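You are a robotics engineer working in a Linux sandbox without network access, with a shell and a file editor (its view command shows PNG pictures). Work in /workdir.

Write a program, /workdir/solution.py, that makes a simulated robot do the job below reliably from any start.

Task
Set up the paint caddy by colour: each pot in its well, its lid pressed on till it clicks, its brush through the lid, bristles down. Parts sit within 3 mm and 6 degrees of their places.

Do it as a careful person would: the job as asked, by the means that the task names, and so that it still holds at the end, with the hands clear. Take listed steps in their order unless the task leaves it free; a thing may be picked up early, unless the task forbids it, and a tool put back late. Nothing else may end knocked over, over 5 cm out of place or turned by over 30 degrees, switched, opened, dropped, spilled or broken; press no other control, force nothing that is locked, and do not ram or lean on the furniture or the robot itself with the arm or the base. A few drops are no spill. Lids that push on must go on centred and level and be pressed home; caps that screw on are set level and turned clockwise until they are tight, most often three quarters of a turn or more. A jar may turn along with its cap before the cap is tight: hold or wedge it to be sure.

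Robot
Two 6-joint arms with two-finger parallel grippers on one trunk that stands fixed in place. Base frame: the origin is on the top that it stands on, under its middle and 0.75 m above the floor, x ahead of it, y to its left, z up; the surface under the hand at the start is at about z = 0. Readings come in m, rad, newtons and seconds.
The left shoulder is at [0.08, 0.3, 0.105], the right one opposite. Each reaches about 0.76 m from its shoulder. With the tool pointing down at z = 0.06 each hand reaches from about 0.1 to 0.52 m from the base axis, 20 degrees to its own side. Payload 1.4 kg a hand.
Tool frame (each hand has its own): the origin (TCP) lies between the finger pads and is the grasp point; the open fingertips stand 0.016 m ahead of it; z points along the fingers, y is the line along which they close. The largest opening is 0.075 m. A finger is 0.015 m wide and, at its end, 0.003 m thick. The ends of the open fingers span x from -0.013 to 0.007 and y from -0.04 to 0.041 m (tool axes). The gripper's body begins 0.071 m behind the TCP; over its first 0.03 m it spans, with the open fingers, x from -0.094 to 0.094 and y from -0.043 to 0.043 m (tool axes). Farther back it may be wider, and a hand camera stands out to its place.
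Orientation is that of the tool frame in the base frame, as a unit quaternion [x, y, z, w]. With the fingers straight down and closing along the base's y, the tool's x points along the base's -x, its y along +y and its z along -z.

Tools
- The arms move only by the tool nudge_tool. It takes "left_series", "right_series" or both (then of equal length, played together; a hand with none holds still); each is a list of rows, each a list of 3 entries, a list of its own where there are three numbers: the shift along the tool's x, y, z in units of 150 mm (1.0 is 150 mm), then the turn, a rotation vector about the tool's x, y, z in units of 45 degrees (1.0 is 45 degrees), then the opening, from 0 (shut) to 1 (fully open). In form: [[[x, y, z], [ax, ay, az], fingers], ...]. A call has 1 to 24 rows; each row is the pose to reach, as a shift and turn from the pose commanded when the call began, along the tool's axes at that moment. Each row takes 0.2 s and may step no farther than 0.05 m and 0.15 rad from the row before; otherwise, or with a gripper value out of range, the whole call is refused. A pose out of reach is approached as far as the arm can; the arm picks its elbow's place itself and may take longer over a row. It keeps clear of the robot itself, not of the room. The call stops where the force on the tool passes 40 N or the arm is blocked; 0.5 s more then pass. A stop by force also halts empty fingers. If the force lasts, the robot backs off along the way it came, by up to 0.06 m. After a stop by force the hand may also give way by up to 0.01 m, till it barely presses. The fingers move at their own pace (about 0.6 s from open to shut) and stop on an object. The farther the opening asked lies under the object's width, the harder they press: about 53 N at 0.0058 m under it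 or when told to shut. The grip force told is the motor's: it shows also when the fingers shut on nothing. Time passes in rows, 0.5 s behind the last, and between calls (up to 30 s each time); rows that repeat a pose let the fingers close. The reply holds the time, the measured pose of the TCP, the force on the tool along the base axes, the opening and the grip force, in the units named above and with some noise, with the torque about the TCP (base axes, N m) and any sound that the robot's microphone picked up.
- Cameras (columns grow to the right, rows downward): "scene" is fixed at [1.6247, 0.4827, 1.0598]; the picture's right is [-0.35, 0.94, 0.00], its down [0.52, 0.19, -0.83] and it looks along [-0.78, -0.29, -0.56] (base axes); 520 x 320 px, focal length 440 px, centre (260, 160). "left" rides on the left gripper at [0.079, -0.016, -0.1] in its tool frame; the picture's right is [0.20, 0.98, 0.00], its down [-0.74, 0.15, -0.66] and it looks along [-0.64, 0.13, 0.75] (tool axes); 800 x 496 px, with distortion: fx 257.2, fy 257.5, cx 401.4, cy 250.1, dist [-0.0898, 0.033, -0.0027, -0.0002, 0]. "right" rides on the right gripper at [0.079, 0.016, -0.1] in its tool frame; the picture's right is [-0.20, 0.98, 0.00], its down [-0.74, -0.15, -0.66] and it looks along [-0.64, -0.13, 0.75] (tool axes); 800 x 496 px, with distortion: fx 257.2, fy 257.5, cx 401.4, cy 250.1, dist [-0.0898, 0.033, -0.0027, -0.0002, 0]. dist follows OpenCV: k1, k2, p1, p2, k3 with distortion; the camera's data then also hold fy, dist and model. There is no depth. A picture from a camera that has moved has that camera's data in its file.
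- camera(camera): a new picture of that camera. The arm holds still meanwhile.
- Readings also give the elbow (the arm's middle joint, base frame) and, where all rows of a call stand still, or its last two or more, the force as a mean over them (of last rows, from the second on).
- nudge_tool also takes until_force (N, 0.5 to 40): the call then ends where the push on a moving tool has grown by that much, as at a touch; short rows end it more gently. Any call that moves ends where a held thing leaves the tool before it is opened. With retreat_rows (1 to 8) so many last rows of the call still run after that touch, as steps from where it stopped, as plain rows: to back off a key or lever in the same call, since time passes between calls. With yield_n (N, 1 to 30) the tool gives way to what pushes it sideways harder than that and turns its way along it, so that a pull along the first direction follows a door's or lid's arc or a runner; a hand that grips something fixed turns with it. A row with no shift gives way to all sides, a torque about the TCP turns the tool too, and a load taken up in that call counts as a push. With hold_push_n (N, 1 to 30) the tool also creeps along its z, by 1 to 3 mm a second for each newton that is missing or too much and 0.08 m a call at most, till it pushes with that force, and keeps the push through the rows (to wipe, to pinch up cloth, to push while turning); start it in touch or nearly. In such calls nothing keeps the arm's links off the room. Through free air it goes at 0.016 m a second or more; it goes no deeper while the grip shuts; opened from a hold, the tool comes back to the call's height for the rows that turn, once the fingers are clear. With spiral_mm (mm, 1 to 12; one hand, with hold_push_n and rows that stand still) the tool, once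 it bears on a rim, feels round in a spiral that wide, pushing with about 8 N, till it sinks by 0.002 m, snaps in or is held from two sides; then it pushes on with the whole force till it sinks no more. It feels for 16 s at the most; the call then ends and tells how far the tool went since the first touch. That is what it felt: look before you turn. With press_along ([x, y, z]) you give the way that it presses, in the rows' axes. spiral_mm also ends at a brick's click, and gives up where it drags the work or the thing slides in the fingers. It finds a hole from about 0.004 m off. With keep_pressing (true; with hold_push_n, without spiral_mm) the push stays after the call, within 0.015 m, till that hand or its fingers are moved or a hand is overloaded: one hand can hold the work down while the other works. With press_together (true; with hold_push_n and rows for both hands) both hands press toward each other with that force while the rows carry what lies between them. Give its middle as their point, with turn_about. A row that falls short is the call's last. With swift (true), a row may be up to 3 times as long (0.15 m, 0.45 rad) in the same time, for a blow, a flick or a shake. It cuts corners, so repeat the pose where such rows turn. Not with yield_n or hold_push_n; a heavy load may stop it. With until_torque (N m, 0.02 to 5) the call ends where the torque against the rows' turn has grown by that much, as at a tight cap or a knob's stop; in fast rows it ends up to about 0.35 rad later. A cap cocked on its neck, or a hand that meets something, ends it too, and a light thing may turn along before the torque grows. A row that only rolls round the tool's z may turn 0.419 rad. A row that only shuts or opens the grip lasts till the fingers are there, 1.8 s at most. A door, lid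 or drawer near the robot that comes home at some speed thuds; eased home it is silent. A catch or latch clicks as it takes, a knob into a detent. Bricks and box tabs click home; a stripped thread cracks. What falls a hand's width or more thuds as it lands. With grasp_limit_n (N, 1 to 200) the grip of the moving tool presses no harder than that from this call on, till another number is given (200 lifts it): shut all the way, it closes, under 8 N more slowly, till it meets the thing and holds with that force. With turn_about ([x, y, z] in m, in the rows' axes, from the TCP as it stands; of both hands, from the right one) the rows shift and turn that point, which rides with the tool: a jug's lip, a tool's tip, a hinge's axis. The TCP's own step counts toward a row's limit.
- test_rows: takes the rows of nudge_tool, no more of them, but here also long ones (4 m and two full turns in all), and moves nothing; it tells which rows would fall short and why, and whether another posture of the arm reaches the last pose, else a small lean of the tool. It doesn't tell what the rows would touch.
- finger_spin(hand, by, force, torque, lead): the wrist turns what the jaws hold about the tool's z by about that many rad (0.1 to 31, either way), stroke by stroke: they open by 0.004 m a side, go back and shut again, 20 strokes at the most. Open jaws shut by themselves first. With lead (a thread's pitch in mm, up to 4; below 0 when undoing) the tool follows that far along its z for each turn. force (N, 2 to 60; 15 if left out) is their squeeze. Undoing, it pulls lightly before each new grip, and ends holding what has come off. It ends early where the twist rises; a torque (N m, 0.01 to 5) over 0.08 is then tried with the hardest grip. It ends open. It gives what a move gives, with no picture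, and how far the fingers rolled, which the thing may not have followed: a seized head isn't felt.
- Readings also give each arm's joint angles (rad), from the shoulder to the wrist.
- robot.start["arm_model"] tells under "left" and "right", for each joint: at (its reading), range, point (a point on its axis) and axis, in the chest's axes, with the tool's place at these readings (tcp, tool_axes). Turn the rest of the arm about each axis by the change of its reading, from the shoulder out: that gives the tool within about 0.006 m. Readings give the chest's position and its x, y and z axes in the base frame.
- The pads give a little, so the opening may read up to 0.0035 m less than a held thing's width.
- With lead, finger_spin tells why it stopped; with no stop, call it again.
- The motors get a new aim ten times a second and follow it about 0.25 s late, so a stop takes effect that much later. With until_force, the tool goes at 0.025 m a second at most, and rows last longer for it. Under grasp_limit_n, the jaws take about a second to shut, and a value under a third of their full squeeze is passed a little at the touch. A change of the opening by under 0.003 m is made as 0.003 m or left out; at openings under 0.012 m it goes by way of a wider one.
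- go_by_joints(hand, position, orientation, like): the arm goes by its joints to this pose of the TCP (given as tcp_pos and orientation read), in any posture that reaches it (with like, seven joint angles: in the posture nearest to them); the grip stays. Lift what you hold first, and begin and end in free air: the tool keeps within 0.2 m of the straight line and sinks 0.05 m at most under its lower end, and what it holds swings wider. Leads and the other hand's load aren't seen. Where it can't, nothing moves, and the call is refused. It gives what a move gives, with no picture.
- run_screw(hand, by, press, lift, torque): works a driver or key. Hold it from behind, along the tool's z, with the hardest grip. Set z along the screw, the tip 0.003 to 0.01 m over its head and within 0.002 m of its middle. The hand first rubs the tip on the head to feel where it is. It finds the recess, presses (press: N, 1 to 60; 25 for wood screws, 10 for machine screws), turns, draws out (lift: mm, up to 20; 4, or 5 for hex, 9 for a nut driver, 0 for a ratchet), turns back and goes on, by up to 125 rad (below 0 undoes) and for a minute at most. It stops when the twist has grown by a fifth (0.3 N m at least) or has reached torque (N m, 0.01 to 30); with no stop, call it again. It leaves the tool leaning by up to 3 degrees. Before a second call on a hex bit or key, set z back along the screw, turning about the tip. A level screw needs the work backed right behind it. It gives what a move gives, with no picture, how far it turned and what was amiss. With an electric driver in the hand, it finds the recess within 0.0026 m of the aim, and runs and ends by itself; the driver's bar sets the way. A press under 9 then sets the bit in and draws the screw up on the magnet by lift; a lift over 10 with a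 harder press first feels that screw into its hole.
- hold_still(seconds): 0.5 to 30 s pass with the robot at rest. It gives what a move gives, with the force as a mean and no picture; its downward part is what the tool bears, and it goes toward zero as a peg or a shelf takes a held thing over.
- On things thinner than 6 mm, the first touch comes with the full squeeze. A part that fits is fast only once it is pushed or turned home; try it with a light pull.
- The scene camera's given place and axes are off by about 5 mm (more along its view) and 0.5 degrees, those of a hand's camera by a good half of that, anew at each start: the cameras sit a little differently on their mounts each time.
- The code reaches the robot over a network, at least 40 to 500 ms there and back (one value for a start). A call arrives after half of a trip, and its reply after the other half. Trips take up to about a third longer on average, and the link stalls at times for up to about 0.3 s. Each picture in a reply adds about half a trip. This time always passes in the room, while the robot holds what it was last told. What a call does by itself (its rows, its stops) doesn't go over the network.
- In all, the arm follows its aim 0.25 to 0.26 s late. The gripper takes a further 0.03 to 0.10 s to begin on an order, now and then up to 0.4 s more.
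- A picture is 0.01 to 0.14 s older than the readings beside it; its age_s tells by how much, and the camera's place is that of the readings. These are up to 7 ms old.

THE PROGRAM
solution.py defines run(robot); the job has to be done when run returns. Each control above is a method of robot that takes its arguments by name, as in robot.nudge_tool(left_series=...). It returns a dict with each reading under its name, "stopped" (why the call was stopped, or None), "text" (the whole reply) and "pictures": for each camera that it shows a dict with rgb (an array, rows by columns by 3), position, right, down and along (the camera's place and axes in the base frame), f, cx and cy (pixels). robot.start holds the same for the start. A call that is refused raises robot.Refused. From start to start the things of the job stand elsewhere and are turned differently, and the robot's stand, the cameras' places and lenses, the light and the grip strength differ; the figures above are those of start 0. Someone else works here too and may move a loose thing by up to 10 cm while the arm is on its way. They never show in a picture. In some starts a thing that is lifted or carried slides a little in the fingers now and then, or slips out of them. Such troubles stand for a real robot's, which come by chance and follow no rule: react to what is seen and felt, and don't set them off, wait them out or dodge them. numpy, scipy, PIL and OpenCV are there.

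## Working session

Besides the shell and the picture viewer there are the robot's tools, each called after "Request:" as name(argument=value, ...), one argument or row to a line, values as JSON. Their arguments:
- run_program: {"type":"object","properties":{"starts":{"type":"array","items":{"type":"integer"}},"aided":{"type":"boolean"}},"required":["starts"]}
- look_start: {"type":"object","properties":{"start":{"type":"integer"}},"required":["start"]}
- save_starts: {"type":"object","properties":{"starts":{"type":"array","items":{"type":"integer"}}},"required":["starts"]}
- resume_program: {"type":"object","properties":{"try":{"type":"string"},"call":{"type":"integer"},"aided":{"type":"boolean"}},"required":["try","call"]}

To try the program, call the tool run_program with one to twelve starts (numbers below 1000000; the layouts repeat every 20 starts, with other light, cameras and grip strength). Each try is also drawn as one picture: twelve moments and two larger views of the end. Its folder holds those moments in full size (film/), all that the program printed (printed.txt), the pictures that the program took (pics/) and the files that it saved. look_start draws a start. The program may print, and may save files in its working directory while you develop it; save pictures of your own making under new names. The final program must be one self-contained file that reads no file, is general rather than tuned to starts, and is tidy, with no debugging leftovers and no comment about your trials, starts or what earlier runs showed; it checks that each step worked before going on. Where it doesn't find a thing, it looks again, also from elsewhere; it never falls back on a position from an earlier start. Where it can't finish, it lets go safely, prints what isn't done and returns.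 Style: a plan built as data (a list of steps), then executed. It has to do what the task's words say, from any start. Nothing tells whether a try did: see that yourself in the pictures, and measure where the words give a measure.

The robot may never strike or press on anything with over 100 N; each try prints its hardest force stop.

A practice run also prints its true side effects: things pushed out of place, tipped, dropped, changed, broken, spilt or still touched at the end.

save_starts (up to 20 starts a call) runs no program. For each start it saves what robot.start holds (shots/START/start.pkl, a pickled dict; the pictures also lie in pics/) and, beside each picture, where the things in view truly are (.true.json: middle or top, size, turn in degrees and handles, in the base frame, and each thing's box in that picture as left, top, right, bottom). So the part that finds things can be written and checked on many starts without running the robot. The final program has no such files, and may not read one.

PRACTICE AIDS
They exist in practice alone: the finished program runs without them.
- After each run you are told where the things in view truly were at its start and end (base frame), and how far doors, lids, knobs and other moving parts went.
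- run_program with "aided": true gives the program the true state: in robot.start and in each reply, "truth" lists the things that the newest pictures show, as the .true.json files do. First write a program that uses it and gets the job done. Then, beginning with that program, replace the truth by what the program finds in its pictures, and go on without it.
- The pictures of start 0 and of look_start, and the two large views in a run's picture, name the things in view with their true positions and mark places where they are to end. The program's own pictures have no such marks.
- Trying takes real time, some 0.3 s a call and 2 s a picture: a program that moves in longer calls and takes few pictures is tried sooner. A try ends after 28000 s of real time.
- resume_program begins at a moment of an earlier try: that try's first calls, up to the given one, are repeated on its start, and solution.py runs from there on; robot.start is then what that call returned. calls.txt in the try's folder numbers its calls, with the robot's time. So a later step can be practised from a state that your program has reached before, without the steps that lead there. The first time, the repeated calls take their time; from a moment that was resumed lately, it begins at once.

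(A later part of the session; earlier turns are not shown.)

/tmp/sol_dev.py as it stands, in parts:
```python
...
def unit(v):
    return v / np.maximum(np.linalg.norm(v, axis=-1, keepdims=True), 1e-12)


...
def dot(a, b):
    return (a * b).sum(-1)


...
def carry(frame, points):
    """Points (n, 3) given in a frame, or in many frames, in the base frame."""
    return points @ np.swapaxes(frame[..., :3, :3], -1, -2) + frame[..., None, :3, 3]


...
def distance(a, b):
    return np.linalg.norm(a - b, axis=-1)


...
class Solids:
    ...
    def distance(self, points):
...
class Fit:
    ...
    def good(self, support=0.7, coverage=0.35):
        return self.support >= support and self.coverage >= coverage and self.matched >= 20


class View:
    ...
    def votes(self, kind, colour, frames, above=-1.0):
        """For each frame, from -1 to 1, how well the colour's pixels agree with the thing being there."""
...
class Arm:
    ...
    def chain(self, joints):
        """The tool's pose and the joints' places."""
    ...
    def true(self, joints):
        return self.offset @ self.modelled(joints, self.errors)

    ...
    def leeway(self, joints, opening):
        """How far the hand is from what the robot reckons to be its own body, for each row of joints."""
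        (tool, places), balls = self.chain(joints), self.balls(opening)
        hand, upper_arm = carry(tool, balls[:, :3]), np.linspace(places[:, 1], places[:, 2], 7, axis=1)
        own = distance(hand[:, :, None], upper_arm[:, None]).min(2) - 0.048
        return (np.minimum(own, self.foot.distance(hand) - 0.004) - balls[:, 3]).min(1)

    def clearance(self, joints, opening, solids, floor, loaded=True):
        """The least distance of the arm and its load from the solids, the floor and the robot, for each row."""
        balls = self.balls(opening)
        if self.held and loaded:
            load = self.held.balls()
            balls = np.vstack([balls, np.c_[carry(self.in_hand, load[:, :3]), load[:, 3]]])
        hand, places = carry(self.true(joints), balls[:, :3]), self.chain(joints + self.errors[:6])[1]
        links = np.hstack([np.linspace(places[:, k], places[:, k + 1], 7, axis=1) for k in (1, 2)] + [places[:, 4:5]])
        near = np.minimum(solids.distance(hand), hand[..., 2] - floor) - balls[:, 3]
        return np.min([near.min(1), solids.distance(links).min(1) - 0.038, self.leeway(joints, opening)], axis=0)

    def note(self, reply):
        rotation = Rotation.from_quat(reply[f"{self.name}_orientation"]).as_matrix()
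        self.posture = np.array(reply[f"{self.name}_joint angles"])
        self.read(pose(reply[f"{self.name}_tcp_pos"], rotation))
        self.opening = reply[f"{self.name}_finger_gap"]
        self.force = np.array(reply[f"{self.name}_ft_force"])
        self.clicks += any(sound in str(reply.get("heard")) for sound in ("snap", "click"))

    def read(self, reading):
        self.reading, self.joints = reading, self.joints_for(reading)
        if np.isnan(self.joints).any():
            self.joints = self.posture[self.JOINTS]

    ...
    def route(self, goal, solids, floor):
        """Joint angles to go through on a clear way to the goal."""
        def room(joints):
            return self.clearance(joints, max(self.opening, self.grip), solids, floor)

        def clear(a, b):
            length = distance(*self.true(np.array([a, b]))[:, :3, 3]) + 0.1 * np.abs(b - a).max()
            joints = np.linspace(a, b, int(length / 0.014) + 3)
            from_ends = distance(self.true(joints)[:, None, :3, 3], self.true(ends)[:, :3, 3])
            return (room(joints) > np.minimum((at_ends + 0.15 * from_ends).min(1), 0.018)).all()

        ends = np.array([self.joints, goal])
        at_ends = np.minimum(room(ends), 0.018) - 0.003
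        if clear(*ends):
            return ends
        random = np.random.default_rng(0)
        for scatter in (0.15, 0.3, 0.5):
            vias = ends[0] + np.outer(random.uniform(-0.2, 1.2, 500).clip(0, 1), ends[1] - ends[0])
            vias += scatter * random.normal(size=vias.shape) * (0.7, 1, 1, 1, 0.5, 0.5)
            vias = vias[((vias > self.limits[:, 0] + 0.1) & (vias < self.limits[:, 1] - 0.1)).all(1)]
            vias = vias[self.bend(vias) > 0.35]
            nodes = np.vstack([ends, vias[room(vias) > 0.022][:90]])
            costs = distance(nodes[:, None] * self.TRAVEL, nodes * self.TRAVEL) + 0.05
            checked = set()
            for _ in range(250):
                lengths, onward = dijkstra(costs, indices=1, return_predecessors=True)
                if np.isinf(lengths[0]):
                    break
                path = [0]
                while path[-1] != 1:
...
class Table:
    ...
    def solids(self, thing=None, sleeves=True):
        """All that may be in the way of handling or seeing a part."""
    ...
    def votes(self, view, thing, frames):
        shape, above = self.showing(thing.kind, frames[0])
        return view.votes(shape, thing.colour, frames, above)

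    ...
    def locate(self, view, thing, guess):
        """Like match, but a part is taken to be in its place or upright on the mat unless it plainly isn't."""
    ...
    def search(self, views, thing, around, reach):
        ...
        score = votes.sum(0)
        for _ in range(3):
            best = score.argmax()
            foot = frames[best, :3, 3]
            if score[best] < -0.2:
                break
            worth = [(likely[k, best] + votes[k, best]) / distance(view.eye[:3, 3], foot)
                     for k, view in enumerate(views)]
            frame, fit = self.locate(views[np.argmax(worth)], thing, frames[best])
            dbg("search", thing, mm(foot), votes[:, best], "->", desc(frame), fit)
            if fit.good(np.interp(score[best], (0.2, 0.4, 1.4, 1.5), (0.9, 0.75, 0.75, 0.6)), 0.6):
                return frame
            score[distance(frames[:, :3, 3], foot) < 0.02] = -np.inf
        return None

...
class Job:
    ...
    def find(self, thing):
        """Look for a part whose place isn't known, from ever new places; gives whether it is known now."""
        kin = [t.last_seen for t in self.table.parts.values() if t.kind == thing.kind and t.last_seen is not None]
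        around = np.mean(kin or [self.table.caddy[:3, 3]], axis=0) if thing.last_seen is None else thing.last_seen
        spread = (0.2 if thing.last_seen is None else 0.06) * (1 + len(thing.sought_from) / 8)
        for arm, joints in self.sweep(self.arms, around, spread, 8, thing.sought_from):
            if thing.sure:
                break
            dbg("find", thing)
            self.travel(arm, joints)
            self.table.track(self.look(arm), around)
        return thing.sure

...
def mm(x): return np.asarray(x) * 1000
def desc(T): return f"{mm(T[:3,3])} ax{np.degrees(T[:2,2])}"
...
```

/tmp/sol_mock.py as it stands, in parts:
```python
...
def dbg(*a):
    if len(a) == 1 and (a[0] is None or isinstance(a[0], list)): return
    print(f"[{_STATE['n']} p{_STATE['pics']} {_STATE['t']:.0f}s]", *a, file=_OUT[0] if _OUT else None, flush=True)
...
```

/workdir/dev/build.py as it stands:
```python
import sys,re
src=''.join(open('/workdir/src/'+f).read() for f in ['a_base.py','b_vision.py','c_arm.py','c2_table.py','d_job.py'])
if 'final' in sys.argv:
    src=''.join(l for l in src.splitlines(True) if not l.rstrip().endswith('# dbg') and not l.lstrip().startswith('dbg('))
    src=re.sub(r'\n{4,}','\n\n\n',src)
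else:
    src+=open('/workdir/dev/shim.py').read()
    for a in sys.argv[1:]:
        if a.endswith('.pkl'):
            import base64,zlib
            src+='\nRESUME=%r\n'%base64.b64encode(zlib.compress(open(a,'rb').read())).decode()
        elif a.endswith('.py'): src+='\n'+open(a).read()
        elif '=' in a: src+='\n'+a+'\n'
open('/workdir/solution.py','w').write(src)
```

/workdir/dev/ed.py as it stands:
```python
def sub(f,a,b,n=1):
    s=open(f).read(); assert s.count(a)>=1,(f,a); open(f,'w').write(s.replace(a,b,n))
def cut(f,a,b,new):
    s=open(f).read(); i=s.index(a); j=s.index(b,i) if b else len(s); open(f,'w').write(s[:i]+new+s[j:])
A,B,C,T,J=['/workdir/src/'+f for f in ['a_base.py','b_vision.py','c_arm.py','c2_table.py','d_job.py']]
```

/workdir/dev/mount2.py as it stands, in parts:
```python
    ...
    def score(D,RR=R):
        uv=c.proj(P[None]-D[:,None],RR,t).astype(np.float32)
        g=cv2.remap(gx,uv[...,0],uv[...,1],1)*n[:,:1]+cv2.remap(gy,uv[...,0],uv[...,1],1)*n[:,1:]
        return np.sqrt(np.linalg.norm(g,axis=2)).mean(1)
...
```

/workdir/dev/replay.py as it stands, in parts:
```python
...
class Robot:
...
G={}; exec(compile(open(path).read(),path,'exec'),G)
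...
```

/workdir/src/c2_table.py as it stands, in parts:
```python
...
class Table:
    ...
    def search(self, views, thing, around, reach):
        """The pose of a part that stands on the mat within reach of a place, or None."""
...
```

```bash
cd /workdir; grep -nE 'choose .*brush|placed .*brush|review|across yellow|final yellow|TROUBLE|REPLY.*stopped|GONE|MOVED' runs/024_start2718/dbg.txt | cut -c1-210 | tail -60; echo; for d in runs/024_*; do echo $d $(grep -c 'review' $d/dbg.txt) reviews $(grep -c 'choose .* brush' $d/dbg.txt) brush-picks; done; echo; cat runs/024_*/dbg.txt runs/020_*/dbg.txt | grep -E 'check \w+ lid' | grep -oE 's[0-9.]+ c[0-9.]+' | tr -d 'sc' | awk '{n++; if($1<0.35&&$2>0.5)a++; if($1>=0.6&&$2>=0.4)g++} END{print n,"lid checks; gone-like",a+0,"good",g}'
```

```text
57:[35 p13 103s] MOVED yellow pot [322.3 356.2  30.1] -> [289.8 347.1   7.2] ax[-0. -0.]
72:[43 p16 124s] GONE yellow pot <5 s0.08 c0.69>
352:[263 p54 543s] REPLY nudge_tool stopped in row 11 (left hand): the held thing left the tool; the commanded pose is now the measured one ['heard: thud', 'stopped in row 11 (left hand): the held thing left th
354:[264 p54 544s] TROUBLE None
360:[268 p55 550s] MOVED blue lid [427.6 169.2 284.9] -> [450.9 183.7   8.9] ax[ 0. -0.]
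526:[394 p73 758s] choose green brush [382.8 257.4   8.9] ax[-0.1 -0. ] left cost 4.9 tilt 30.0 yaw -22.0  [291.7  41.3  21. ]
573:[429 p78 807s] placed green brush True home False TRUE mid [306.  34.  96.] tilt 2 mine-true [-12.6   5.   -0.4]
575:[429 p78 807s] choose green brush [291.1  41.2  21. ] ax[ 1.7 -1.8] left cost 4.8 tilt 30.0 yaw -45.0  [291.7  41.3  21. ]
632:[470 p83 859s] placed green brush True home True TRUE mid [304.  37.  96.] tilt 0 mine-true [-11.7   4.4  -0.4]
634:[470 p83 859s] choose blue brush [388.    4.6   8.9] ax[-0. -0.] left cost 5.8 tilt 30.0 yaw -75.0  [290.8 129.3  21. ]
693:[514 p88 918s] placed blue brush True home False TRUE mid [306. 123.  96.] tilt 5 mine-true [-13.3   4.7  -0.5]
695:[514 p88 918s] choose blue brush [287.4 131.7  21.2] ax[ 4.1 -3.1] left cost 4.7 tilt 30.0 yaw -38.0  [290.8 129.3  21. ]
751:[554 p93 968s] placed blue brush True home True TRUE mid [305. 124.  96.] tilt 0 mine-true [-13.3   5.   -0.4]
753:[554 p93 968s] choose purple brush [387.5 104.8   8.9] ax[-0. -0.] left cost 5.6 tilt 25.0 yaw -68.0  [289.9 217.3  21. ]
805:[594 p98 1023s] placed purple brush True home False TRUE mid [306. 212.  96.] tilt 0 mine-true [-13.9   4.7  -0.4]
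807:[594 p98 1023s] choose purple brush [292.1 216.7  21. ] ax[0. 0.] left cost 4.7 tilt 30.0 yaw -15.0  [289.9 217.3  21. ]
863:[634 p103 1075s] placed purple brush True home True TRUE mid [304. 213.  96.] tilt 0 mine-true [-13.4   3.9  -0.4]
865:[634 p103 1075s] choose red brush [385.3 204.8   8.9] ax[-0. -0.] left cost 4.9 tilt 30.0 yaw -38.0  [203.7  40.4  21. ]
916:[673 p108 1128s] placed red brush True home True TRUE mid [215.  36.  96.] tilt 0 mine-true [-11.5   3.6  -0.4]
918:[673 p108 1128s] choose orange brush [387.7  54.6   8.9] ax[-0. -0.] left cost 4.9 tilt 30.0 yaw -22.0  [202.8 128.4  21. ]
970:[713 p113 1182s] placed orange brush True home True TRUE mid [217. 123.  96.] tilt 0 mine-true [-13.8   4.8  -0.4]
974:[715 p114 1185s] review <154 s1.00 c0.40> [-1.7  0.8  0.1  0.2 -0.  -0.2] eye [119.2 262.9 253.6]
988:[719 p115 1198s] review <231 s1.00 c0.60> [-1.3  4.   0.2 -0.2 -0.   0.1] eye [ 82.3  12.  258.8]
1001:[719 p115 1198s] final yellow brush [185.2 -61.6] False TRUE mid [400. 150.  84.] tilt 0 mine-true [-12.9   4.8  -0.4]
1035:[746 p124 1286s] review <182 s1.00 c0.47> [-2.3  3.6 -0.1 -0.2 -0.   0.2] eye [102.2  58.  260.6]
1049:[750 p125 1299s] review <157 s1.00 c0.41> [-2.2  1.5 -0.4  0.2 -0.  -0.2] eye [117.2 262.4 254.4]
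1062:[750 p125 1299s] final yellow brush [185.2 -61.6] False TRUE mid [400. 150.  84.] tilt 0 mine-true [-12.9   4.8  -0.4]
1095:[775 p134 1375s] review <190 s1.00 c0.49> [-2.2  5.  -0.9 -0.1  0.   0. ] eye [ 97.   58.3 261.1]
1109:[779 p135 1388s] review <157 s1.00 c0.41> [-0.8  2.2  0.3  0.1 -0.  -0.2] eye [117.8 263.  253.6]
1122:[779 p135 1388s] final yellow brush [185.2 -61.6] False TRUE mid [400. 150.  84.] tilt 0 mine-true [-12.9   4.8  -0.4]
1153:[803 p143 1458s] MOVED yellow pot [289.6 347.1  35.4] -> [ 118.9 -154.4    9.9] ax[-10.4   2.5]
1237:[868 p153 1582s] choose yellow brush [387.1 154.9   8.9] ax[-0. -0.] left cost 4.9 tilt 30.0 yaw -15.0  [201.9 216.4  21. ]
1287:[906 p158 1632s] placed yellow brush True home True TRUE mid [217. 210.  96.] tilt 0 mine-true [-14.2   5.1  -0.4]
1291:[908 p159 1636s] review <127 s1.00 c0.33> [-3.1  0.5  0.2  0.1  0.  -0.3] eye [112.7 264.6 254. ]
1297:[908 p159 1636s] across yellow brush <56 s0.98 c0.74> lean 1.7 dir [0.48, 0.88] was [ 0.8 -1.3] seen [ 0.1 -1.6] TRUE mid [217. 210.  96.] tilt 0 mine-true [-14.2   5.1  -0.4]
1307:[912 p160 1649s] review <153 s0.99 c0.40> [-2.1  5.1  0.3 -0.3 -0.   0.3] eye [100.7  58.6 261. ]
1313:[912 p160 1649s] across yellow brush <61 s0.94 c0.84> lean 1.1 dir [-0.84, 0.55] was [ 0.5 -1.9] seen [ 1.2 -1.4] TRUE mid [217. 210.  96.] tilt 0 mine-true [-14.5   4.6  -0.4]
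1322:[912 p160 1649s] final yellow brush [ 0.8 -2.1] False TRUE mid [217. 210.  96.] tilt 0 mine-true [-14.2   4.4  -0.4]

runs/024_start2718 8 reviews 9 brush-picks
runs/024_start423 4 reviews 8 brush-picks
runs/024_start438 2 reviews 7 brush-picks
runs/024_start500 2 reviews 9 brush-picks
runs/024_start502 2 reviews 8 brush-picks
runs/024_start503 2 reviews 6 brush-picks
runs/024_start505 2 reviews 6 brush-picks
runs/024_start507 4 reviews 10 brush-picks
runs/024_start510 4 reviews 8 brush-picks
runs/024_start513 4 reviews 8 brush-picks
runs/024_start518 8 reviews 7 brush-picks
runs/024_start538 2 reviews 6 brush-picks

438 lid checks; gone-like 1 good 395
```

```bash
cd /workdir; cat > dev/t_two.py <<'E'
"""Brush estimates before and after the two-view review, against the truth (relative to the mean pot offset)."""
import glob,re,sys,numpy as np
np.set_printoptions(precision=2,suppress=True,linewidth=170)
YC={0:-25,12:-25,2:25,4:25,10:25,3:-125,13:-125,5:-175,18:125}
C=['red','orange','yellow','green','blue','purple']; rows=[]
num=lambda s:np.array(re.findall(r'-?[\d.]+',s),float)
for d in sorted(glob.glob(f'/workdir/runs/{sys.argv[1]}_*')):
    st=int(d.split('start')[1]); lay=st%20; was={}; n={}; seen=set()
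    for l in open(d+'/dbg.txt'):
        m=re.search(r'placed (\w+) brush',l)
        if m: was.pop(m[1],None); n[m[1]]=0; seen.discard(m[1])
        m=re.search(r'across (\w+) brush <(\d+) s([\d.]+) c([\d.]+)> lean ([\d.]+).* was (\[.*?\])',l)
        if m: was.setdefault(m[1],num(m[6])); n[m[1]]+=float(m[3])>=.85 and float(m[4])>=.55 and float(m[5])<4
        m=re.search(r'final (\w+) brush (\[.*?\]) (\w+) TRUE mid (\[.*?\])',l)
        if m and m[1] in was and m[1] not in seen:
            seen.add(m[1]); k=C.index(m[1]); yc=YC.get(lay,-75)
            well=np.array([(216,304)[k//3],yc+88*(k%3-1)]) if lay==18 else np.array([(434,346)[k//3],yc-88*(k%3-1)])
            t=num(m[4])[:2]-well+(np.array([.6,.5]) if lay in(3,13,5) else np.array([0,.5]) if lay==18 else 0)
            if abs(t).max()<8: rows.append([st,k,n[m[1]],*was[m[1]],*num(m[2]),*t])
a=np.array(rows); print(len(a),'views used',np.bincount(a[:,2].astype(int)))
for name,e in (('before',a[:,3:5]),('after',a[:,5:7]),('mean',(a[:,3:5]+a[:,5:7])/2)): print(name,'bias',(e-a[:,7:]).mean(0),'sd',(e-a[:,7:]).std(0),'worst',np.sort(np.linalg.norm(e-a[:,7:],axis=1))[-3:])
print('truth sd',a[:,7:].std(0),'max',np.sort(np.linalg.norm(a[:,7:],axis=1))[-5:])
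print(a[(np.linalg.norm(a[:,5:7],axis=1)>1.8)|(np.linalg.norm(a[:,7:],axis=1)>1.9)])
E
python3 dev/t_two.py 024
```

```text
76 views used [ 2 16 58]
before bias [ 0.21 -0.21] sd [0.64 0.6 ] worst [1.8  1.97 2.39]
after bias [-0.16 -0.27] sd [0.49 0.45] worst [1.34 1.55 1.8 ]
mean bias [ 0.02 -0.24] sd [0.53 0.48] worst [1.57 1.78 1.8 ]
truth sd [0.99 1.09] max [2.53 2.57 2.65 2.69 3.16]
[[2718.     2.     2.     0.8   -1.3    0.8   -2.1    1.    -2.5]
 [ 423.     2.     2.     1.    -0.8    0.7   -1.8    0.6   -1.5]
 [ 423.     3.     1.     1.     1.7   -0.1    2.1   -0.4    2.5]
 [ 423.     4.     2.     0.3    1.4   -0.4    1.6   -0.4    2.5]
 [ 438.     4.     2.    -1.4    0.3   -1.6   -0.    -2.     0.5]
 [ 500.     2.     1.    -0.    -1.3    1.    -0.6    2.     0. ]
 [ 503.     0.     2.     1.9   -0.     1.9   -0.1    2.6    0.5]
 [ 505.     4.     2.    -0.7    0.2   -1.4    0.6   -1.4    1.5]
 [ 507.     0.     1.     0.     1.5   -0.2    1.8   -1.     2. ]
 [ 507.     1.     2.    -1.1   -1.1   -1.9   -0.6   -2.    -1. ]
 [ 510.     0.     1.    -0.2    1.9   -0.5    2.1   -1.     3. ]
 [ 510.     2.     1.     0.2   -1.1    0.2   -1.1    2.    -1. ]
 [ 510.     5.     2.     0.8    1.4    0.2    1.5    1.     2. ]
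 [ 513.     2.     1.     1.1   -1.3    1.2   -1.6    0.6   -2.5]
 [ 513.     2.     2.    -0.6    0.5   -1.2    0.7   -1.4    1.5]
 [ 518.     1.     2.     1.3   -0.4    1.7   -0.9    2.    -1.5]
 [ 518.     4.     2.     1.5    0.8    1.5   -0.6    2.     0.5]
 [ 518.     2.     2.     0.8   -0.9    0.9   -1.8    1.    -1.5]]
```

```bash
cd /workdir; for s in 518 2718 438 538; do echo == $s; grep -E 'search yellow (pot|lid)|GONE yellow|MOVED yellow' runs/024_start$s/dbg.txt | sed -E 's/\[[-0-9. ]{30,}\]/(votes)/' | cut -c1-150 | head -32; done; cat dev/replay.py; cat dev/t_survey.py
```

```text
== 518
[33 p12 84s] search yellow pot [ 112. -160.    9.] (votes) -> [ 118.8 -157.     7. ] ax[-11.6  -3. ] <50 s0.98 c0.57>
[33 p12 84s] search yellow pot [328. 352.   9.] (votes) -> [329.2 356.2   1.5] ax[-11.4  -5.6] <85 s0.94 c1.00>
[33 p12 84s] search yellow lid [ 100. -132.    9.] (votes) -> [ 101.2 -132.9    9.1] ax[-0. -0.] <29 s0.83 c0.50>
[33 p12 84s] search yellow lid [ 116. -152.    9.] (votes) -> [ 113.6 -157.7    8.8] ax[-0.  0.] <12 s0.67 c0.26>
[35 p13 94s] MOVED yellow pot [323.6 353.5  28.8] -> [291.3 344.3   7.3] ax[-0. -0.]
[39 p15 101s] search yellow pot [332. 360.   9.] [-0.2] -> [330.7 360.3   8.8] ax[0. 0.] <19 s0.31 c0.69>
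[39 p15 101s] search yellow lid [332. 356.   9.] [0.7] -> [330.4 356.2   8.3] ax[ 0. -0.] <38 s1.00 c0.54>
[43 p16 112s] GONE yellow pot <0 s0.00 c0.56>
[55 p20 148s] search yellow lid [320. 332.   9.] [-0.2] -> [332.3 355.    9. ] ax[ 0. -0.] <62 s1.00 c0.89>
[392 p74 639s] search yellow pot [ 112. -156.    9.] [0.4] -> [ 121.1 -153.7   10.3] ax[-12.3  -0.2] <47 s0.98 c0.53>
[392 p74 639s] search yellow pot [ 128. -136.    9.] [0.1] -> [ 124.2 -149.4   13.3] ax[-13.1  -1.3] <46 s0.98 c0.52>
[392 p74 639s] search yellow pot [  96. -176.    9.] [-0.1] -> [ 116.3 -160.1    6. ] ax[-9.9  2.4] <44 s0.92 c0.53>
[497 p90 796s] search yellow lid [336. 336.   9.] [0.1] -> [332.7 355.    8.6] ax[0. 0.] <55 s0.93 c0.84>
[613 p112 1003s] search yellow lid [316. 332.   9.] [-0.1] -> [332.1 352.7   9.1] ax[0. 0.] <69 s0.99 c1.00>
[630 p118 1053s] search yellow pot [ 104. -172.    9.] [0.1] -> [ 102.5 -171.3    9. ] ax[-0.  0.] <8 s0.25 c0.36>
[660 p128 1136s] search yellow pot [ 104. -168.    9.] [-0.1] -> [ 117.9 -158.7    6.8] ax[-12.9   0.1] <79 s0.88 c1.00>
[660 p128 1136s] search yellow pot [ 116. -144.    9.] [-0.2] -> [ 119.5 -156.2    1.2] ax[-12.1   2.1] <85 s0.96 c0.99>
[660 p128 1136s] MOVED yellow pot [291.  344.2  35.6] -> [ 119.5 -156.2    1.2] ax[-12.1   2.1]
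== 2718
[33 p12 92s] search yellow pot [ 112. -160.    9.] (votes) -> [ 120.6 -153.7    8. ] ax[-10.7  -4.4] <45 s0.85 c0.59>
[33 p12 92s] search yellow pot [328. 356.   9.] (votes) -> [328.2 358.6   2.8] ax[-12.2  -4.8] <87 s0.97 c1.00>
[33 p12 92s] search yellow lid [ 100. -132.    9.] (votes) -> [ 103.1 -135.5    9.2] ax[-0. -0.] <31 s0.84 c0.53>
[33 p12 92s] search yellow lid [ 112. -148.    9.] (votes) -> [ 115.  -153.5    9. ] ax[-0. -0.] <7 s0.58 c0.17>
[33 p12 92s] search yellow lid [  88. -148.    9.] (votes) -> [  93.3 -148.1    8.9] ax[-0. -0.] <3 s0.20 c0.21>
[35 p13 103s] MOVED yellow pot [322.3 356.2  30.1] -> [289.8 347.1   7.2] ax[-0. -0.]
[39 p15 111s] search yellow pot [324. 364.   9.] [-0.2] -> [329.3 363.7   9.2] ax[-0. -0.] <19 s0.30 c0.70>
[39 p15 111s] search yellow lid [332. 360.   9.] [0.7] -> [329.5 359.7   8.3] ax[ 0. -0.] <38 s1.00 c0.54>
[43 p16 124s] GONE yellow pot <5 s0.08 c0.69>
[57 p21 169s] search yellow lid [320. 352.   9.] [-0.2] -> [331.7 359.    8.4] ax[-0. -0.] <70 s1.00 c1.00>
[472 p84 864s] search yellow pot [ 120. -148.    9.] [0.4] -> [ 125.5 -148.9   10.7] ax[-13.1  -1.3] <44 s0.94 c0.52>
[472 p84 864s] search yellow pot [ 132. -132.    9.] [0.] -> [ 128.9 -144.2   14. ] ax[-14.1  -2.6] <47 s0.98 c0.53>
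[472 p84 864s] search yellow pot [ 104. -164.    9.] [0.] -> [ 121.6 -154.2    7.2] ax[-11.7   0.3] <46 s0.98 c0.52>
[803 p143 1458s] search yellow pot [ 112. -152.    9.] [0.7] -> [ 118.9 -154.4    9.9] ax[-10.4   2.5] <81 s0.90 c1.00>
[803 p143 1458s] MOVED yellow pot [289.6 347.1  35.4] -> [ 118.9 -154.4    9.9] ax[-10.4   2.5]
== 438
[33 p12 88s] search yellow pot [328. 352.   9.] (votes) -> [328.1 355.6   3.3] ax[-12.1  -5.6] <87 s0.97 c1.00>
[35 p13 99s] GONE yellow pot <24 s0.30 c0.89>
[35 p13 99s] search yellow pot [300. 332.   9.] [-0.] -> [300.9 329.5   7.3] ax[-0. -0.] <38 s0.55 c0.77>
[35 p13 99s] search yellow pot [328. 352.   9.] [-0.] -> [327.9 351.8   9.8] ax[0. 0.] <32 s0.39 c0.91>
[35 p13 99s] search yellow lid [332. 356.   9.] [1.] -> [332.1 355.6   8.4] ax[0. 0.] <69 s0.99 c1.00>
[37 p14 108s] search yellow pot [ 116. -164.    9.] [-0.1] -> [ 118.1 -153.1   12.6] ax[-13.6   0.2] <34 s0.94 c0.40>
[63 p18 142s] search yellow pot [ 112. -156.    9.] [0.5] -> [ 117.2 -152.2   12.5] ax[-13.8   0.9] <82 s0.91 c1.00>
[63 p18 142s] MOVED yellow pot [322.1 352.9  30.6] -> [ 117.2 -152.2   12.5] ax[-13.8   0.9]
[179 p34 298s] MOVED yellow pot [ 110.5 -151.8   39.7] -> [ 119.2 -156.4    6. ] ax[-12.2  -1.8]
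== 538
[32 p12 83s] search yellow pot [ 108. -160.    9.] (votes) -> [ 118.  -156.5    8.6] ax[-10.2  -6.1] <52 s0.96 c0.60>
[32 p12 83s] search yellow lid [332. 356.   9.] (votes) -> [332.8 356.    8.5] ax[-0.  0.] <66 s0.94 c1.00>
"""replay.py RUN_START [own] [prof] [ov]: feed a run's replies to its own solution.py (own) or the current one; states go to /tmp/st/RUN_START, overlays to /tmp/ov"""
import sys,pickle,glob,os,numpy as np,cv2,shutil
run=glob.glob("/workdir/runs/%03d_start%s"%(int(sys.argv[1].split("_")[0]),(sys.argv[1].split("_")+["*"])[1]))[0]
start,log=pickle.load(open(run+'/log.pkl','rb'))
pics=sorted((f for f in glob.glob(run+'/pics/*.png') if not os.path.basename(f).startswith('000')),key=lambda f:int(os.path.basename(f).split('_')[0]))
class End(BaseException): pass
LAST={}
class Robot:
    replay=True
    class Refused(Exception): pass
    def __init__(s): s.start=start; s.i=0; s.p=0
    def __getattr__(s,name):
        def call(**kw):
            if s.i>=len(log): raise End('log ends')
            n,k,r=log[s.i]; s.i+=1
            if n!=name: raise End(f'diverged at {s.i}: {name} for {n}')
            if n=='camera':
                LAST.update(meta=list(r['pictures'].values())[0],path=pics[s.p])
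                r=dict(r); r['pictures']={c:dict(p,rgb=cv2.imread(pics[s.p])[...,::-1]) for c,p in r['pictures'].items()}; s.p+=1
            return r
        return call
path=run+'/solution.py' if 'own' in sys.argv else '/workdir/solution.py'
G={}; exec(compile(open(path).read(),path,'exec'),G)
G['checkpoint']=lambda *a,**k:None
if 'ov' in sys.argv:
    shutil.rmtree('/tmp/ov',ignore_errors=True); os.makedirs('/tmp/ov'); G['KEEP_DIR']='/tmp/ov'
if 'prof' not in sys.argv:
    D='/tmp/st/'+sys.argv[1]; shutil.rmtree(D,ignore_errors=True); os.makedirs(D)
    _pic=G['Arm'].picture; _ji=G['Job'].__init__; J=[]
    def ji(self,r): J.append(self); _ji(self,r)
    G['Job'].__init__=ji
    def picture(arm):
        v=_pic(arm); lo,J[0].lookouts=J[0].lookouts,None
        pickle.dump((J[0],arm,v.eye,dict(LAST),G['_STATE'].get('truth')),open(f'{D}/s{v.number:03d}.pkl','wb')); J[0].lookouts=lo; return v
    G['Arm'].picture=picture
def go():
    try: G['run'](Robot())
    except End as e: print(e)
if 'prof' in sys.argv:
    import cProfile,pstats; cProfile.run('go()','/tmp/prof'); pstats.Stats('/tmp/prof').sort_stats('cumtime').print_stats(45)
else: go()
"""t_survey.py RUN_START...: redo the survey's searches with the current code"""
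exec(open('/workdir/dev/t_err.py').read().split("if __name__")[0])
class End(BaseException): pass
for name in sys.argv[1:]:
    run=glob.glob("/workdir/runs/%03d_start%s"%(int(name.split("_")[0]),name.split("_")[1]))[0]
    start,log=pickle.load(open(run+'/log.pkl','rb'))
    pics=sorted((f for f in glob.glob(run+'/pics/*.png') if not os.path.basename(f).startswith('000')),key=lambda f:int(os.path.basename(f).split('_')[0]))
    cams=[l[2] for l in log if l[0]=='camera']
    class Robot:
        class Refused(Exception): pass
        def __init__(s): s.start=start; s.p=0
        def camera(s,camera):
            r=dict(cams[s.p]); 
            if camera not in r['pictures']: raise End
            r['pictures']={c:dict(p,rgb=cv2.imread(pics[s.p])[...,::-1]) for c,p in r['pictures'].items()}; s.p+=1; return r
    Arm.take_up=lambda a:None; Arm.glide=lambda a,g:None; Job.travel=lambda *a:None; Job.find=lambda *a:None
    job=Job(Robot())
    try:
        with quiet(): job.survey()
    except End: print('diverged')
    T=job.table; M=to_true(T); tr={}
    for c in cams[:job.robot.p]:
        for x in c.get('truth') or []: tr[x['name'],tuple(x['centre'])]=x
    out=[]
    for k in KINDS:
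        row=[]
        for c in COLOURS:
            t=T.parts[k,c]
            if t.frame is None: row.append('  --'); continue
            if not tr: row.append(' %4.0f'%mm(t.middle[1])); continue
            e=min(distance(np.array(x['centre'])[:2],carry(M,t.middle[None])[0][:2]) for x in tr.values() if k in x['name'])
            row.append('%4.0f'%mm(e))
        out.append(k+''.join(row))
    print(name,job.robot.p,*out,sep='  ')
```

```bash
cd /workdir; cat > dev/dump_routes.py <<'E'
"""dump_routes.py RUN_START: replay a run with its own code and keep every route query -> /tmp/rt/RUN_START.pkl"""
import sys,pickle,os,copy
sys.argv+=['own','prof_off']
src=open('/workdir/dev/replay.py').read()
exec(src[:src.index("if 'ov' in sys.argv")])
Q=[]; _route=G['Arm'].route
def route(arm,goal,solids,floor):
    s,arm.sightings=arm.sightings,[]; st=pickle.dumps((arm,goal,solids,floor)); arm.sightings=s
    r=_route(arm,goal,solids,floor); Q.append((G['_STATE']['n'],st,r)); return r
G['Arm'].route=route; G['dbg']=lambda *a:None
try: G['run'](Robot())
except End as e: print(e)
os.makedirs('/tmp/rt',exist_ok=True); pickle.dump(Q,open(f'/tmp/rt/{sys.argv[1]}.pkl','wb')); print(sys.argv[1],len(Q))
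E
ls runs/024_start518/solution.py; (printf '%s\n' 518 2718 423 500 502 505 507 510 513 538 | xargs -P2 -I{} sh -c 'OMP_NUM_THREADS=1 python3 dev/dump_routes.py 024_{} 2>&1 | tail -2' > /tmp/dump.txt 2>&1 &) 
python3 - <<'E'
exec(open('dev/ed.py').read())
cut(C,'    def clearance(self','    def note(self','''    def gaps(self, joints, opening, solids, floor, loaded=True):
        """For each row, the distances of the hand from the solids, the floor and the robot, and that of the links."""
        balls = self.balls(opening)
        if self.held and loaded:
            load = self.held.balls()
            balls = np.vstack([balls, np.c_[carry(self.in_hand, load[:, :3]), load[:, 3]]])
        hand, places = carry(self.true(joints), balls[:, :3]), self.chain(joints + self.errors[:6])[1]
        links = np.hstack([np.linspace(places[:, k], places[:, k + 1], 7, axis=1) for k in (1, 2)] + [places[:, 4:5]])
        return np.c_[(solids.distance(hand) - balls[:, 3]).min(1), (hand[..., 2] - balls[:, 3]).min(1) - floor,
                     self.leeway(joints, opening), solids.distance(links).min(1) - 0.038]

    def clearance(self, joints, opening, solids, floor, loaded=True):
        return self.gaps(joints, opening, solids, floor, loaded).min(1)

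''')
sub(C,'''        """Joint angles to go through on a clear way to the goal."""
        def room(joints):
            return self.clearance(joints, max(self.opening, self.grip), solids, floor)
''','''        """Joint angles to go through on a clear way to the goal; each gap may narrow only toward an end that needs it."""
        def room(joints):
            return self.gaps(joints, max(self.opening, self.grip), solids, floor)
''')
sub(C,"(at_ends + 0.15 * from_ends).min(1), 0.018)).all()","(at_ends + 0.15 * from_ends[..., None]).min(1), 0.018)).all()")
sub(C,"vias[room(vias) > 0.022][:90]","vias[room(vias).min(1) > 0.022][:90]")
sub(T,'''            frame, fit = self.locate(views[np.argmax(worth)], thing, frames[best])
            dbg("search", thing, mm(foot), votes[:, best], "->", desc(frame), fit)
            if fit.good(np.interp(score[best], (0.2, 0.4, 1.4, 1.5), (0.9, 0.75, 0.75, 0.6)), 0.6):
''','''            view = views[np.argmax(worth)]
            frame, fit = self.locate(view, thing, frames[best])
            end_on = dot(unit(view.eye[:3, 3] - frame[:3, 3]), frame[:3, 2]) > 0.975  # then pots and lids look alike
            dbg("search", thing, mm(foot), votes[:, best], "->", desc(frame), fit, "angle %.0f" % np.degrees(np.arccos(dot(unit(view.eye[:3, 3] - frame[:3, 3]), frame[:3, 2]))), "score %.1f" % score[best])
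            if not end_on and fit.good(np.interp(score[best], (0.2, 0.4, 1.4, 1.5), (0.9, 0.75, 0.75, 0.6)), 0.6):
''')
sub(J,"* (1 + len(thing.sought_from) / 8)","* 4 ** (len(thing.sought_from) // 8)")
E
python3 dev/build.py; cp solution.py /tmp/sol_dev.py; sed -n 1,12p dev/t_err.py; sleep 200; cat /tmp/dump.txt
```

```text
runs/024_start518/solution.py
exec(open('/workdir/dev/lib.py').read())
RUNS='13_28 13_30 13_32 13_34 13_36 13_37 13_39 12_5 12_9 12_13 12_18 10_1 10_6 10_11 9_0 9_3'.split()
def to_true(T):
    yc=round((T.caddy[1,3]-.025)/.05)*.05+.025; xc=.39 if T.caddy[0,3]>.32 else .26
    R=np.eye(3) if T.caddy[0,0]>0 else turn(UP*np.pi)
    return pose((xc,yc,CADDY_TOP),R)@inverse(T.caddy)
def err(T,t,frame,arm):
    M=to_true(T); mid=carry(M,Thing(t.kind,frame=frame).middle[None])[0]
    c=[x for x in _STATE['truth'] or [] if t.kind in x['name']]
    if not c: return None
    e=min((x['centre']-mid for x in c),key=np.linalg.norm)
    al=unit(-arm.here[:3,0]*(1,1,0))
real 166 cpu 150 sim 1659
024_2718 137
real 176 cpu 160 sim 1477
024_518 161
```

```bash
cd /workdir; cat > dev/t_routes.py <<'E'
"""Old routes against those of the current code: least modelled gap to the solids on the way."""
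import pickle,sys,glob,time,numpy as np
exec(compile(open('/tmp/sol_dev.py').read(),'dev','exec'))
def stat(arm,route,solids):
    J=np.vstack([np.linspace(a,b,25) for a,b in zip(route,route[1:])]); g=arm.gaps(J,max(arm.opening,arm.grip),solids,0)[:,0]; P=arm.true(J)[:,:3,3]
    return mm(g.min()),mm(min(g[0],g[-1])),mm(distance(P[1:],P[:-1]).sum()),mm(P[:,2].max()),len(route)
rows=[]
for f in sys.argv[1:] or sorted(glob.glob('/tmp/rt/*.pkl')):
    for n,st,old in pickle.load(open(f,'rb')):
        arm,goal,solids,floor=pickle.loads(st); t=time.process_time()
        try: new=stat(arm,arm.route(goal,solids,floor),solids)
        except Trouble: new=(np.nan,)*5; print('NO WAY',f,n,arm.held,mm(arm.gaps(np.array([arm.joints,goal]),max(arm.opening,arm.grip),solids,floor)))
        rows.append((int(f.split('_')[1][:-4]),n,bool(arm.held),*stat(arm,old,solids),*new,time.process_time()-t))
a=np.array(rows); np.save('/tmp/routes.npy',a); np.set_printoptions(linewidth=170)
for name,k in (('old',3),('new',8)):
    dip=a[:,k]<np.minimum(a[:,k+1]-4,14); print(name,len(a),'dips',dip.sum(),'least',np.sort(a[dip,k])[:14],'length %.0f'%np.nanmean(a[:,k+2]),'held top',np.nanpercentile(a[a[:,2]>0,k+3],[50,90,99,100]),'vias %.2f'%(np.nanmean(a[:,k+4])-2))
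print('cpu mean %.2f max %.1f'%(a[:,-1].mean(),a[:,-1].max())); print('tight ends',np.sort(a[:,4])[:15])
E
sleep 420; cat /tmp/dump.txt
```

```text
real 166 cpu 150 sim 1659
024_2718 137
real 176 cpu 160 sim 1477
024_518 161
real 103 cpu 92 sim 1032
024_423 69
real 138 cpu 122 sim 845
024_500 65
real 175 cpu 154 sim 956
024_502 62
real 134 cpu 117 sim 941
024_505 56
real 137 cpu 121 sim 931
024_507 70
real 146 cpu 129 sim 921
024_510 65
```

```bash
cd /workdir; sleep 45; cat /tmp/dump.txt | tail -4; OMP_NUM_THREADS=1 python3 dev/t_routes.py
```

```text
real 173 cpu 150 sim 998
024_513 69
real 168 cpu 148 sim 824
024_538 67
old 821 dips 22 least [0.1 0.3 1.2 2.1 3.9 4.6 5.  5.4 6.5 6.6 6.9 7.4 7.8 7.9] length 278 held top [166.9 250.8 326.4 368.4] vias 0.17
new 821 dips 0 least [] length 279 held top [166.9 250.8 326.4 368.4] vias 0.19
cpu mean 0.20 max 9.3
tight ends [ 7.9  8.9  9.1  9.8 10.  10.2 10.2 10.3 10.7 11.8 12.1 12.3 12.3 12.4 12.5]
```

```bash
cd /workdir; cat dev/lib.py | head -20; sed -i 's/with quiet(): job.survey()/with (quiet() if not os.environ.get("V") else suppress()): job.survey()/; s/^class End/import os\nclass End/' dev/t_survey.py; (V=1 OMP_NUM_THREADS=1 python3 dev/t_survey.py 24_518 24_2718 24_438 24_538 24_423 24_500 > /tmp/s1.txt 2>&1 &) ; V=1 OMP_NUM_THREADS=1 python3 dev/t_survey.py 24_502 24_503 24_505 24_507 24_510 24_513 > /tmp/s2.txt 2>&1; sleep 10; grep -h '^24_' /tmp/s1.txt /tmp/s2.txt; cat /tmp/s1.txt /tmp/s2.txt | grep search | sed -E 's/\[[-0-9. ]{30,}\]/(votes)/' | awk '{for(i=1;i<=NF;i++) if($i=="angle" && $(i+1)<20) print}' | cut -c1-170
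```

```text
import pickle,time,sys,json,glob,os,io,contextlib
_src=''.join(open(os.environ.get('SRC','/workdir/src')+'/'+f).read() for f in ['a_base.py','b_vision.py','c_arm.py','c2_table.py','d_job.py'])
_p=f'/tmp/lib_src{os.getpid()%10}.py'; open(_p,'w').write(_src+open('/workdir/dev/shim.py').read())
exec(compile(open(_p).read(),_p,'exec'))
quiet=lambda: contextlib.redirect_stdout(io.StringIO())
def count(run): return len(glob.glob(f'/tmp/st/{run}/s*.pkl'))
def load(run,n):
    job,arm,eye,last,tr=pickle.load(open(f'/tmp/st/{run}/s{n:03d}.pkl','rb'))
    for t in list(job.table.parts.values())+list(job.table.sleeves.values()):
        if not hasattr(t,'sure'):
            t.sure=t.frame is not None and not t.carried; t.placings=0
        t.radius,t.height=size(t.kind); t.__dict__.setdefault('sought_from',[])
    for a in job.arms: a.__dict__.setdefault("jolted",False); a.__dict__.setdefault("drift",np.zeros(3))
    return job,arm,eye,last,tr
def state(run,n,look=False):
    job,arm,eye,last,tr=load(run,n); _STATE['truth']=tr; _STATE['pics']=n
    v=View(dict(last['meta'],rgb=cv2.imread(last['path'])[...,::-1]),eye)
    if look:
        class R:
            def camera(s,camera): return dict(pictures={camera:dict(last['meta'],rgb=cv2.imread(last['path'])[...,::-1])})
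24_518  12  pot   0   1  --   1   1   0  lid   1  --   1   1 126  85  brush  --   2   1   4   1   1
24_2718  12  pot   1   1  --   1   1   1  lid   0  --   2   2 127  85  brush   1   1   1   4   1   1
24_438  12  pot   1   0  --   2   1   2  lid   1  --   2   1   4  85  brush   4   0   1   3   1   3
24_538  12  pot   0   2   3   1   1   0  lid   1  --   2   1 130  86  brush   1   2   2   1   1   2
24_423  13  pot   1   2   1   2   2   1  lid   3   2   4   2  86 103  brush   2   2   2   1   2   2
24_500  13  pot   1   1   0   0   2   1  lid   0   1   3   1 105  85  brush   1  --   2   0   2   6
24_502  13  pot   1   1   1   2   1   0  lid   1   1   1   1 146  84  brush   2   2   2   1   1   2
24_503  13  pot   1   2   2   1   2   2  lid   2   2   2   2  87 103  brush   2   2   2   1   2   1
24_505  12  pot   1   1   3   1   0   1  lid   1   2   1   1   3 100  brush   2   2   2   2   1   2
24_507  12  pot   9   1   6   2   2   1  lid   1   2   2   2  88  89  brush   0   2   1   0   1   2
24_510  13  pot   1   0   1   1   2   0  lid   1   2   2   2 164  86  brush   2   2   2   1   3   2
24_513  13  pot   2   3   4   2   1   2  lid   1   1   3   1  85  86  brush   1   2   2   3   2   2
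[0 p0 0s] search yellow pot [328. 352.   9.] (votes) -> [329.2 356.2   1.5] ax[-11.4  -5.6] <85 s0.94 c1.00> angle 6 score 0.1
[0 p0 0s] search yellow pot [328. 356.   9.] (votes) -> [328.2 358.6   2.8] ax[-12.2  -4.8] <87 s0.97 c1.00> angle 6 score -0.1
[0 p0 0s] search yellow lid [332. 360.   9.] (votes) -> [329.9 359.4   7.9] ax[ 0. -0.] <64 s0.91 c1.00> angle 19 score 2.6
[0 p0 0s] search yellow pot [328. 352.   9.] (votes) -> [328.1 355.6   3.3] ax[-12.1  -5.6] <87 s0.97 c1.00> angle 6 score -0.1
[0 p0 0s] search purple pot [296. 364.   9.] (votes) -> [296.3 362.7  10.5] ax[ 0. -0.] <85 s0.94 c1.00> angle 14 score 1.9
[0 p0 0s] search purple brush [240.  -4.   9.] (votes) -> [241.5  -0.7   9. ] ax[ 0. -0.] <53 s0.93 c0.53> angle 16 score 1.3
[0 p0 0s] search purple lid [ 340. -352.    9.] (votes) -> [ 339.  -350.3    8.7] ax[0. 0.] <70 s1.00 c1.00> angle 19 score 2.8
[0 p0 0s] search green brush [ 252. -192.    9.] (votes) -> [ 252.7 -193.2    9. ] ax[ 0. -0.] <74 s0.96 c0.71> angle 19 score 2.9
[0 p0 0s] search green brush [ 236. -104.    9.] (votes) -> [ 235.4 -104.5    9. ] ax[0.1 0. ] <68 s0.96 c0.66> angle 15 score 3.1
```

```bash
cd /workdir; grep -E 'check \w+ lid' runs/024_*/dbg.txt runs/020_*/dbg.txt | awk '{s=$(NF-1); c=$NF; gsub(/[sc>]/,"",s); gsub(/[sc>]/,"",c); if (s+0<0.65) print}' | cut -c1-150 | head -40; echo; grep -hE 'search' runs/024_*/dbg.txt runs/020_*/dbg.txt | sed -E 's/\[[-0-9. ]{30,}\]/(votes)/' | awk '{s=$(NF-1); c=$NF; gsub(/[sc>]/,"",s); gsub(/[sc>]/,"",c); if (s+0>=0.9 && c+0>=0.45 && c+0<0.6) print}' | cut -c1-150 | head -50
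```

```text
runs/024_start2718/dbg.txt:[860 p151 1555s] check yellow lid [-0.   0.4  0.1] ax[-0.  0.] <23 s0.56 c0.59>
runs/024_start438/dbg.txt:[386 p62 608s] check yellow lid [-0.4 -0.7  0.1] ax[ 0. -0.] <22 s0.54 c0.59>
runs/024_start513/dbg.txt:[264 p46 431s] check yellow lid [0.3 1.  0. ] ax[0. 0.] <26 s0.63 c0.59>
runs/024_start518/dbg.txt:[464 p82 719s] check purple lid [0. 0. 0.] ax[0. 0.] <0 s0.00 c0.21>
runs/024_start518/dbg.txt:[481 p85 747s] check purple lid [-2.   4.2  0.1] ax[ 0. -0.] <10 s0.32 c0.44>
runs/024_start518/dbg.txt:[488 p87 767s] check purple lid [-3.4  3.5  0.1] ax[ 0. -0.] <8 s0.25 c0.46>
runs/024_start518/dbg.txt:[491 p88 776s] check purple lid [4.9 3.5 0.1] ax[-0. -0.] <16 s0.53 c0.43>
runs/024_start518/dbg.txt:[493 p89 782s] check purple lid [0. 0. 0.] ax[0. 0.] <0 s0.00 c0.00>
runs/024_start518/dbg.txt:[497 p90 796s] check purple lid [0.1 5.5 0.2] ax[-0. -0.] <10 s0.34 c0.41>
runs/024_start518/dbg.txt:[500 p91 805s] check purple lid [-0.2  0.2  0. ] ax[ 0. -0.] <0 s0.00 c0.27>
runs/024_start518/dbg.txt:[503 p92 816s] check purple lid [0. 0. 0.] ax[0. 0.] <0 s0.00 c0.00>
runs/024_start518/dbg.txt:[593 p106 942s] check purple lid [-2.2  3.6  0.1] ax[ 0. -0.] <8 s0.27 c0.43>
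runs/024_start518/dbg.txt:[611 p111 994s] check purple lid [-0.6  0.4 -0. ] ax[0. 0.] <0 s0.00 c0.29>
runs/024_start518/dbg.txt:[613 p112 1003s] check purple lid [-0.6  5.9  0.1] ax[-0. -0.] <12 s0.63 c0.27>
runs/024_start518/dbg.txt:[622 p115 1028s] check purple lid [-0.6  0.5 -0. ] ax[ 0. -0.] <9 s0.41 c0.31>
runs/024_start518/dbg.txt:[628 p117 1047s] check purple lid [-2.   5.4  0.2] ax[ 0. -0.] <8 s0.29 c0.40>
runs/024_start518/dbg.txt:[630 p118 1053s] check purple lid [0. 0. 0.] ax[0. 0.] <0 s0.00 c0.00>
runs/024_start518/dbg.txt:[632 p119 1058s] check purple lid [0. 0. 0.] ax[0. 0.] <0 s0.00 c0.00>
runs/024_start518/dbg.txt:[640 p122 1077s] check purple lid [ 0.7  3.5 -0. ] ax[-0. -0.] <9 s0.47 c0.27>
runs/024_start518/dbg.txt:[646 p124 1094s] check purple lid [0. 0. 0.] ax[0. 0.] <0 s0.00 c0.00>
runs/024_start518/dbg.txt:[648 p125 1100s] check purple lid [-0.7  0.3 -0. ] ax[0. 0.] <1 s0.05 c0.31>
runs/024_start518/dbg.txt:[652 p126 1113s] check purple lid [-1.9  5.9  0.2] ax[ 0. -0.] <8 s0.29 c0.40>
runs/024_start518/dbg.txt:[660 p128 1136s] check purple lid [-2.7  0.9 -0. ] ax[-0. -0.] <4 s0.22 c0.26>
runs/024_start518/dbg.txt:[725 p140 1246s] check purple lid [0. 0. 0.] ax[0. 0.] <0 s0.00 c0.00>
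runs/024_start518/dbg.txt:[733 p143 1268s] check purple lid [-0.4 -0.7 -0. ] ax[-0. -0.] <1 s0.50 c0.03>
runs/024_start518/dbg.txt:[735 p144 1275s] check purple lid [-0.2  1.2 -0. ] ax[-0. -0.] <5 s0.25 c0.29>
runs/024_start518/dbg.txt:[738 p145 1284s] check purple lid [-3.9  3.9  0. ] ax[ 0. -0.] <5 s0.20 c0.36>
runs/024_start518/dbg.txt:[790 p155 1366s] check purple lid [ 2.   6.5 -0.1] ax[ 0. -0.] <11 s0.39 c0.40>
runs/024_start518/dbg.txt:[792 p156 1372s] check purple lid [0. 0. 0.] ax[0. 0.] <0 s0.00 c0.00>
runs/024_start518/dbg.txt:[805 p160 1411s] check purple lid [0. 0. 0.] ax[0. 0.] <0 s0.00 c0.24>
runs/024_start518/dbg.txt:[807 p161 1416s] check purple lid [-0.2  0.1 -0. ] ax[ 0. -0.] <1 s0.07 c0.20>
runs/024_start538/dbg.txt:[389 p66 563s] check yellow lid [-0.6  1.5  0.1] ax[-0.  0.] <18 s0.46 c0.56>
runs/024_start538/dbg.txt:[393 p67 574s] check yellow lid [-0.1 -1.4 -0.1] ax[0. 0.] <4 s0.10 c0.60>

[39 p15 111s] search yellow lid [332. 360.   9.] [0.7] -> [329.5 359.7   8.3] ax[ 0. -0.] <38 s1.00 c0.54>
[472 p84 864s] search yellow pot [ 120. -148.    9.] [0.4] -> [ 125.5 -148.9   10.7] ax[-13.1  -1.3] <44 s0.94 c0.52>
[472 p84 864s] search yellow pot [ 132. -132.    9.] [0.] -> [ 128.9 -144.2   14. ] ax[-14.1  -2.6] <47 s0.98 c0.53>
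[472 p84 864s] search yellow pot [ 104. -164.    9.] [0.] -> [ 121.6 -154.2    7.2] ax[-11.7   0.3] <46 s0.98 c0.52>
[34 p13 85s] search orange brush [240.  48.   9.] (votes) -> [241.5  50.8   9. ] ax[ 0. -0.] <56 s0.93 c0.56>
[34 p13 85s] search orange brush [256.  64.   9.] (votes) -> [241.6  50.8   9. ] ax[ 0. -0.] <58 s0.97 c0.56>
[34 p13 85s] search purple brush [240.  -4.   9.] (votes) -> [241.5  -0.7   9. ] ax[ 0. -0.] <53 s0.93 c0.53>
[198 p39 340s] search purple lid [ 356. -260.    9.] [-0.1] -> [ 373.5 -260.4    9.4] ax[ 0. -0.] <40 s0.98 c0.59>
[33 p12 84s] search yellow pot [ 112. -160.    9.] (votes) -> [ 118.8 -157.     7. ] ax[-11.6  -3. ] <50 s0.98 c0.57>
[39 p15 101s] search yellow lid [332. 356.   9.] [0.7] -> [330.4 356.2   8.3] ax[ 0. -0.] <38 s1.00 c0.54>
[392 p74 639s] search yellow pot [ 112. -156.    9.] [0.4] -> [ 121.1 -153.7   10.3] ax[-12.3  -0.2] <47 s0.98 c0.53>
[392 p74 639s] search yellow pot [ 128. -136.    9.] [0.1] -> [ 124.2 -149.4   13.3] ax[-13.1  -1.3] <46 s0.98 c0.52>
[392 p74 639s] search yellow pot [  96. -176.    9.] [-0.1] -> [ 116.3 -160.1    6. ] ax[-9.9  2.4] <44 s0.92 c0.53>
[34 p13 93s] search orange lid [180. 420.   9.] [0.] -> [173.4 416.3   9.3] ax[ 0. -0.] <39 s1.00 c0.56>
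[32 p12 77s] search yellow pot [ 112. -160.    9.] (votes) -> [ 119.8 -156.     8.3] ax[-10.7  -5. ] <49 s0.92 c0.59>
```

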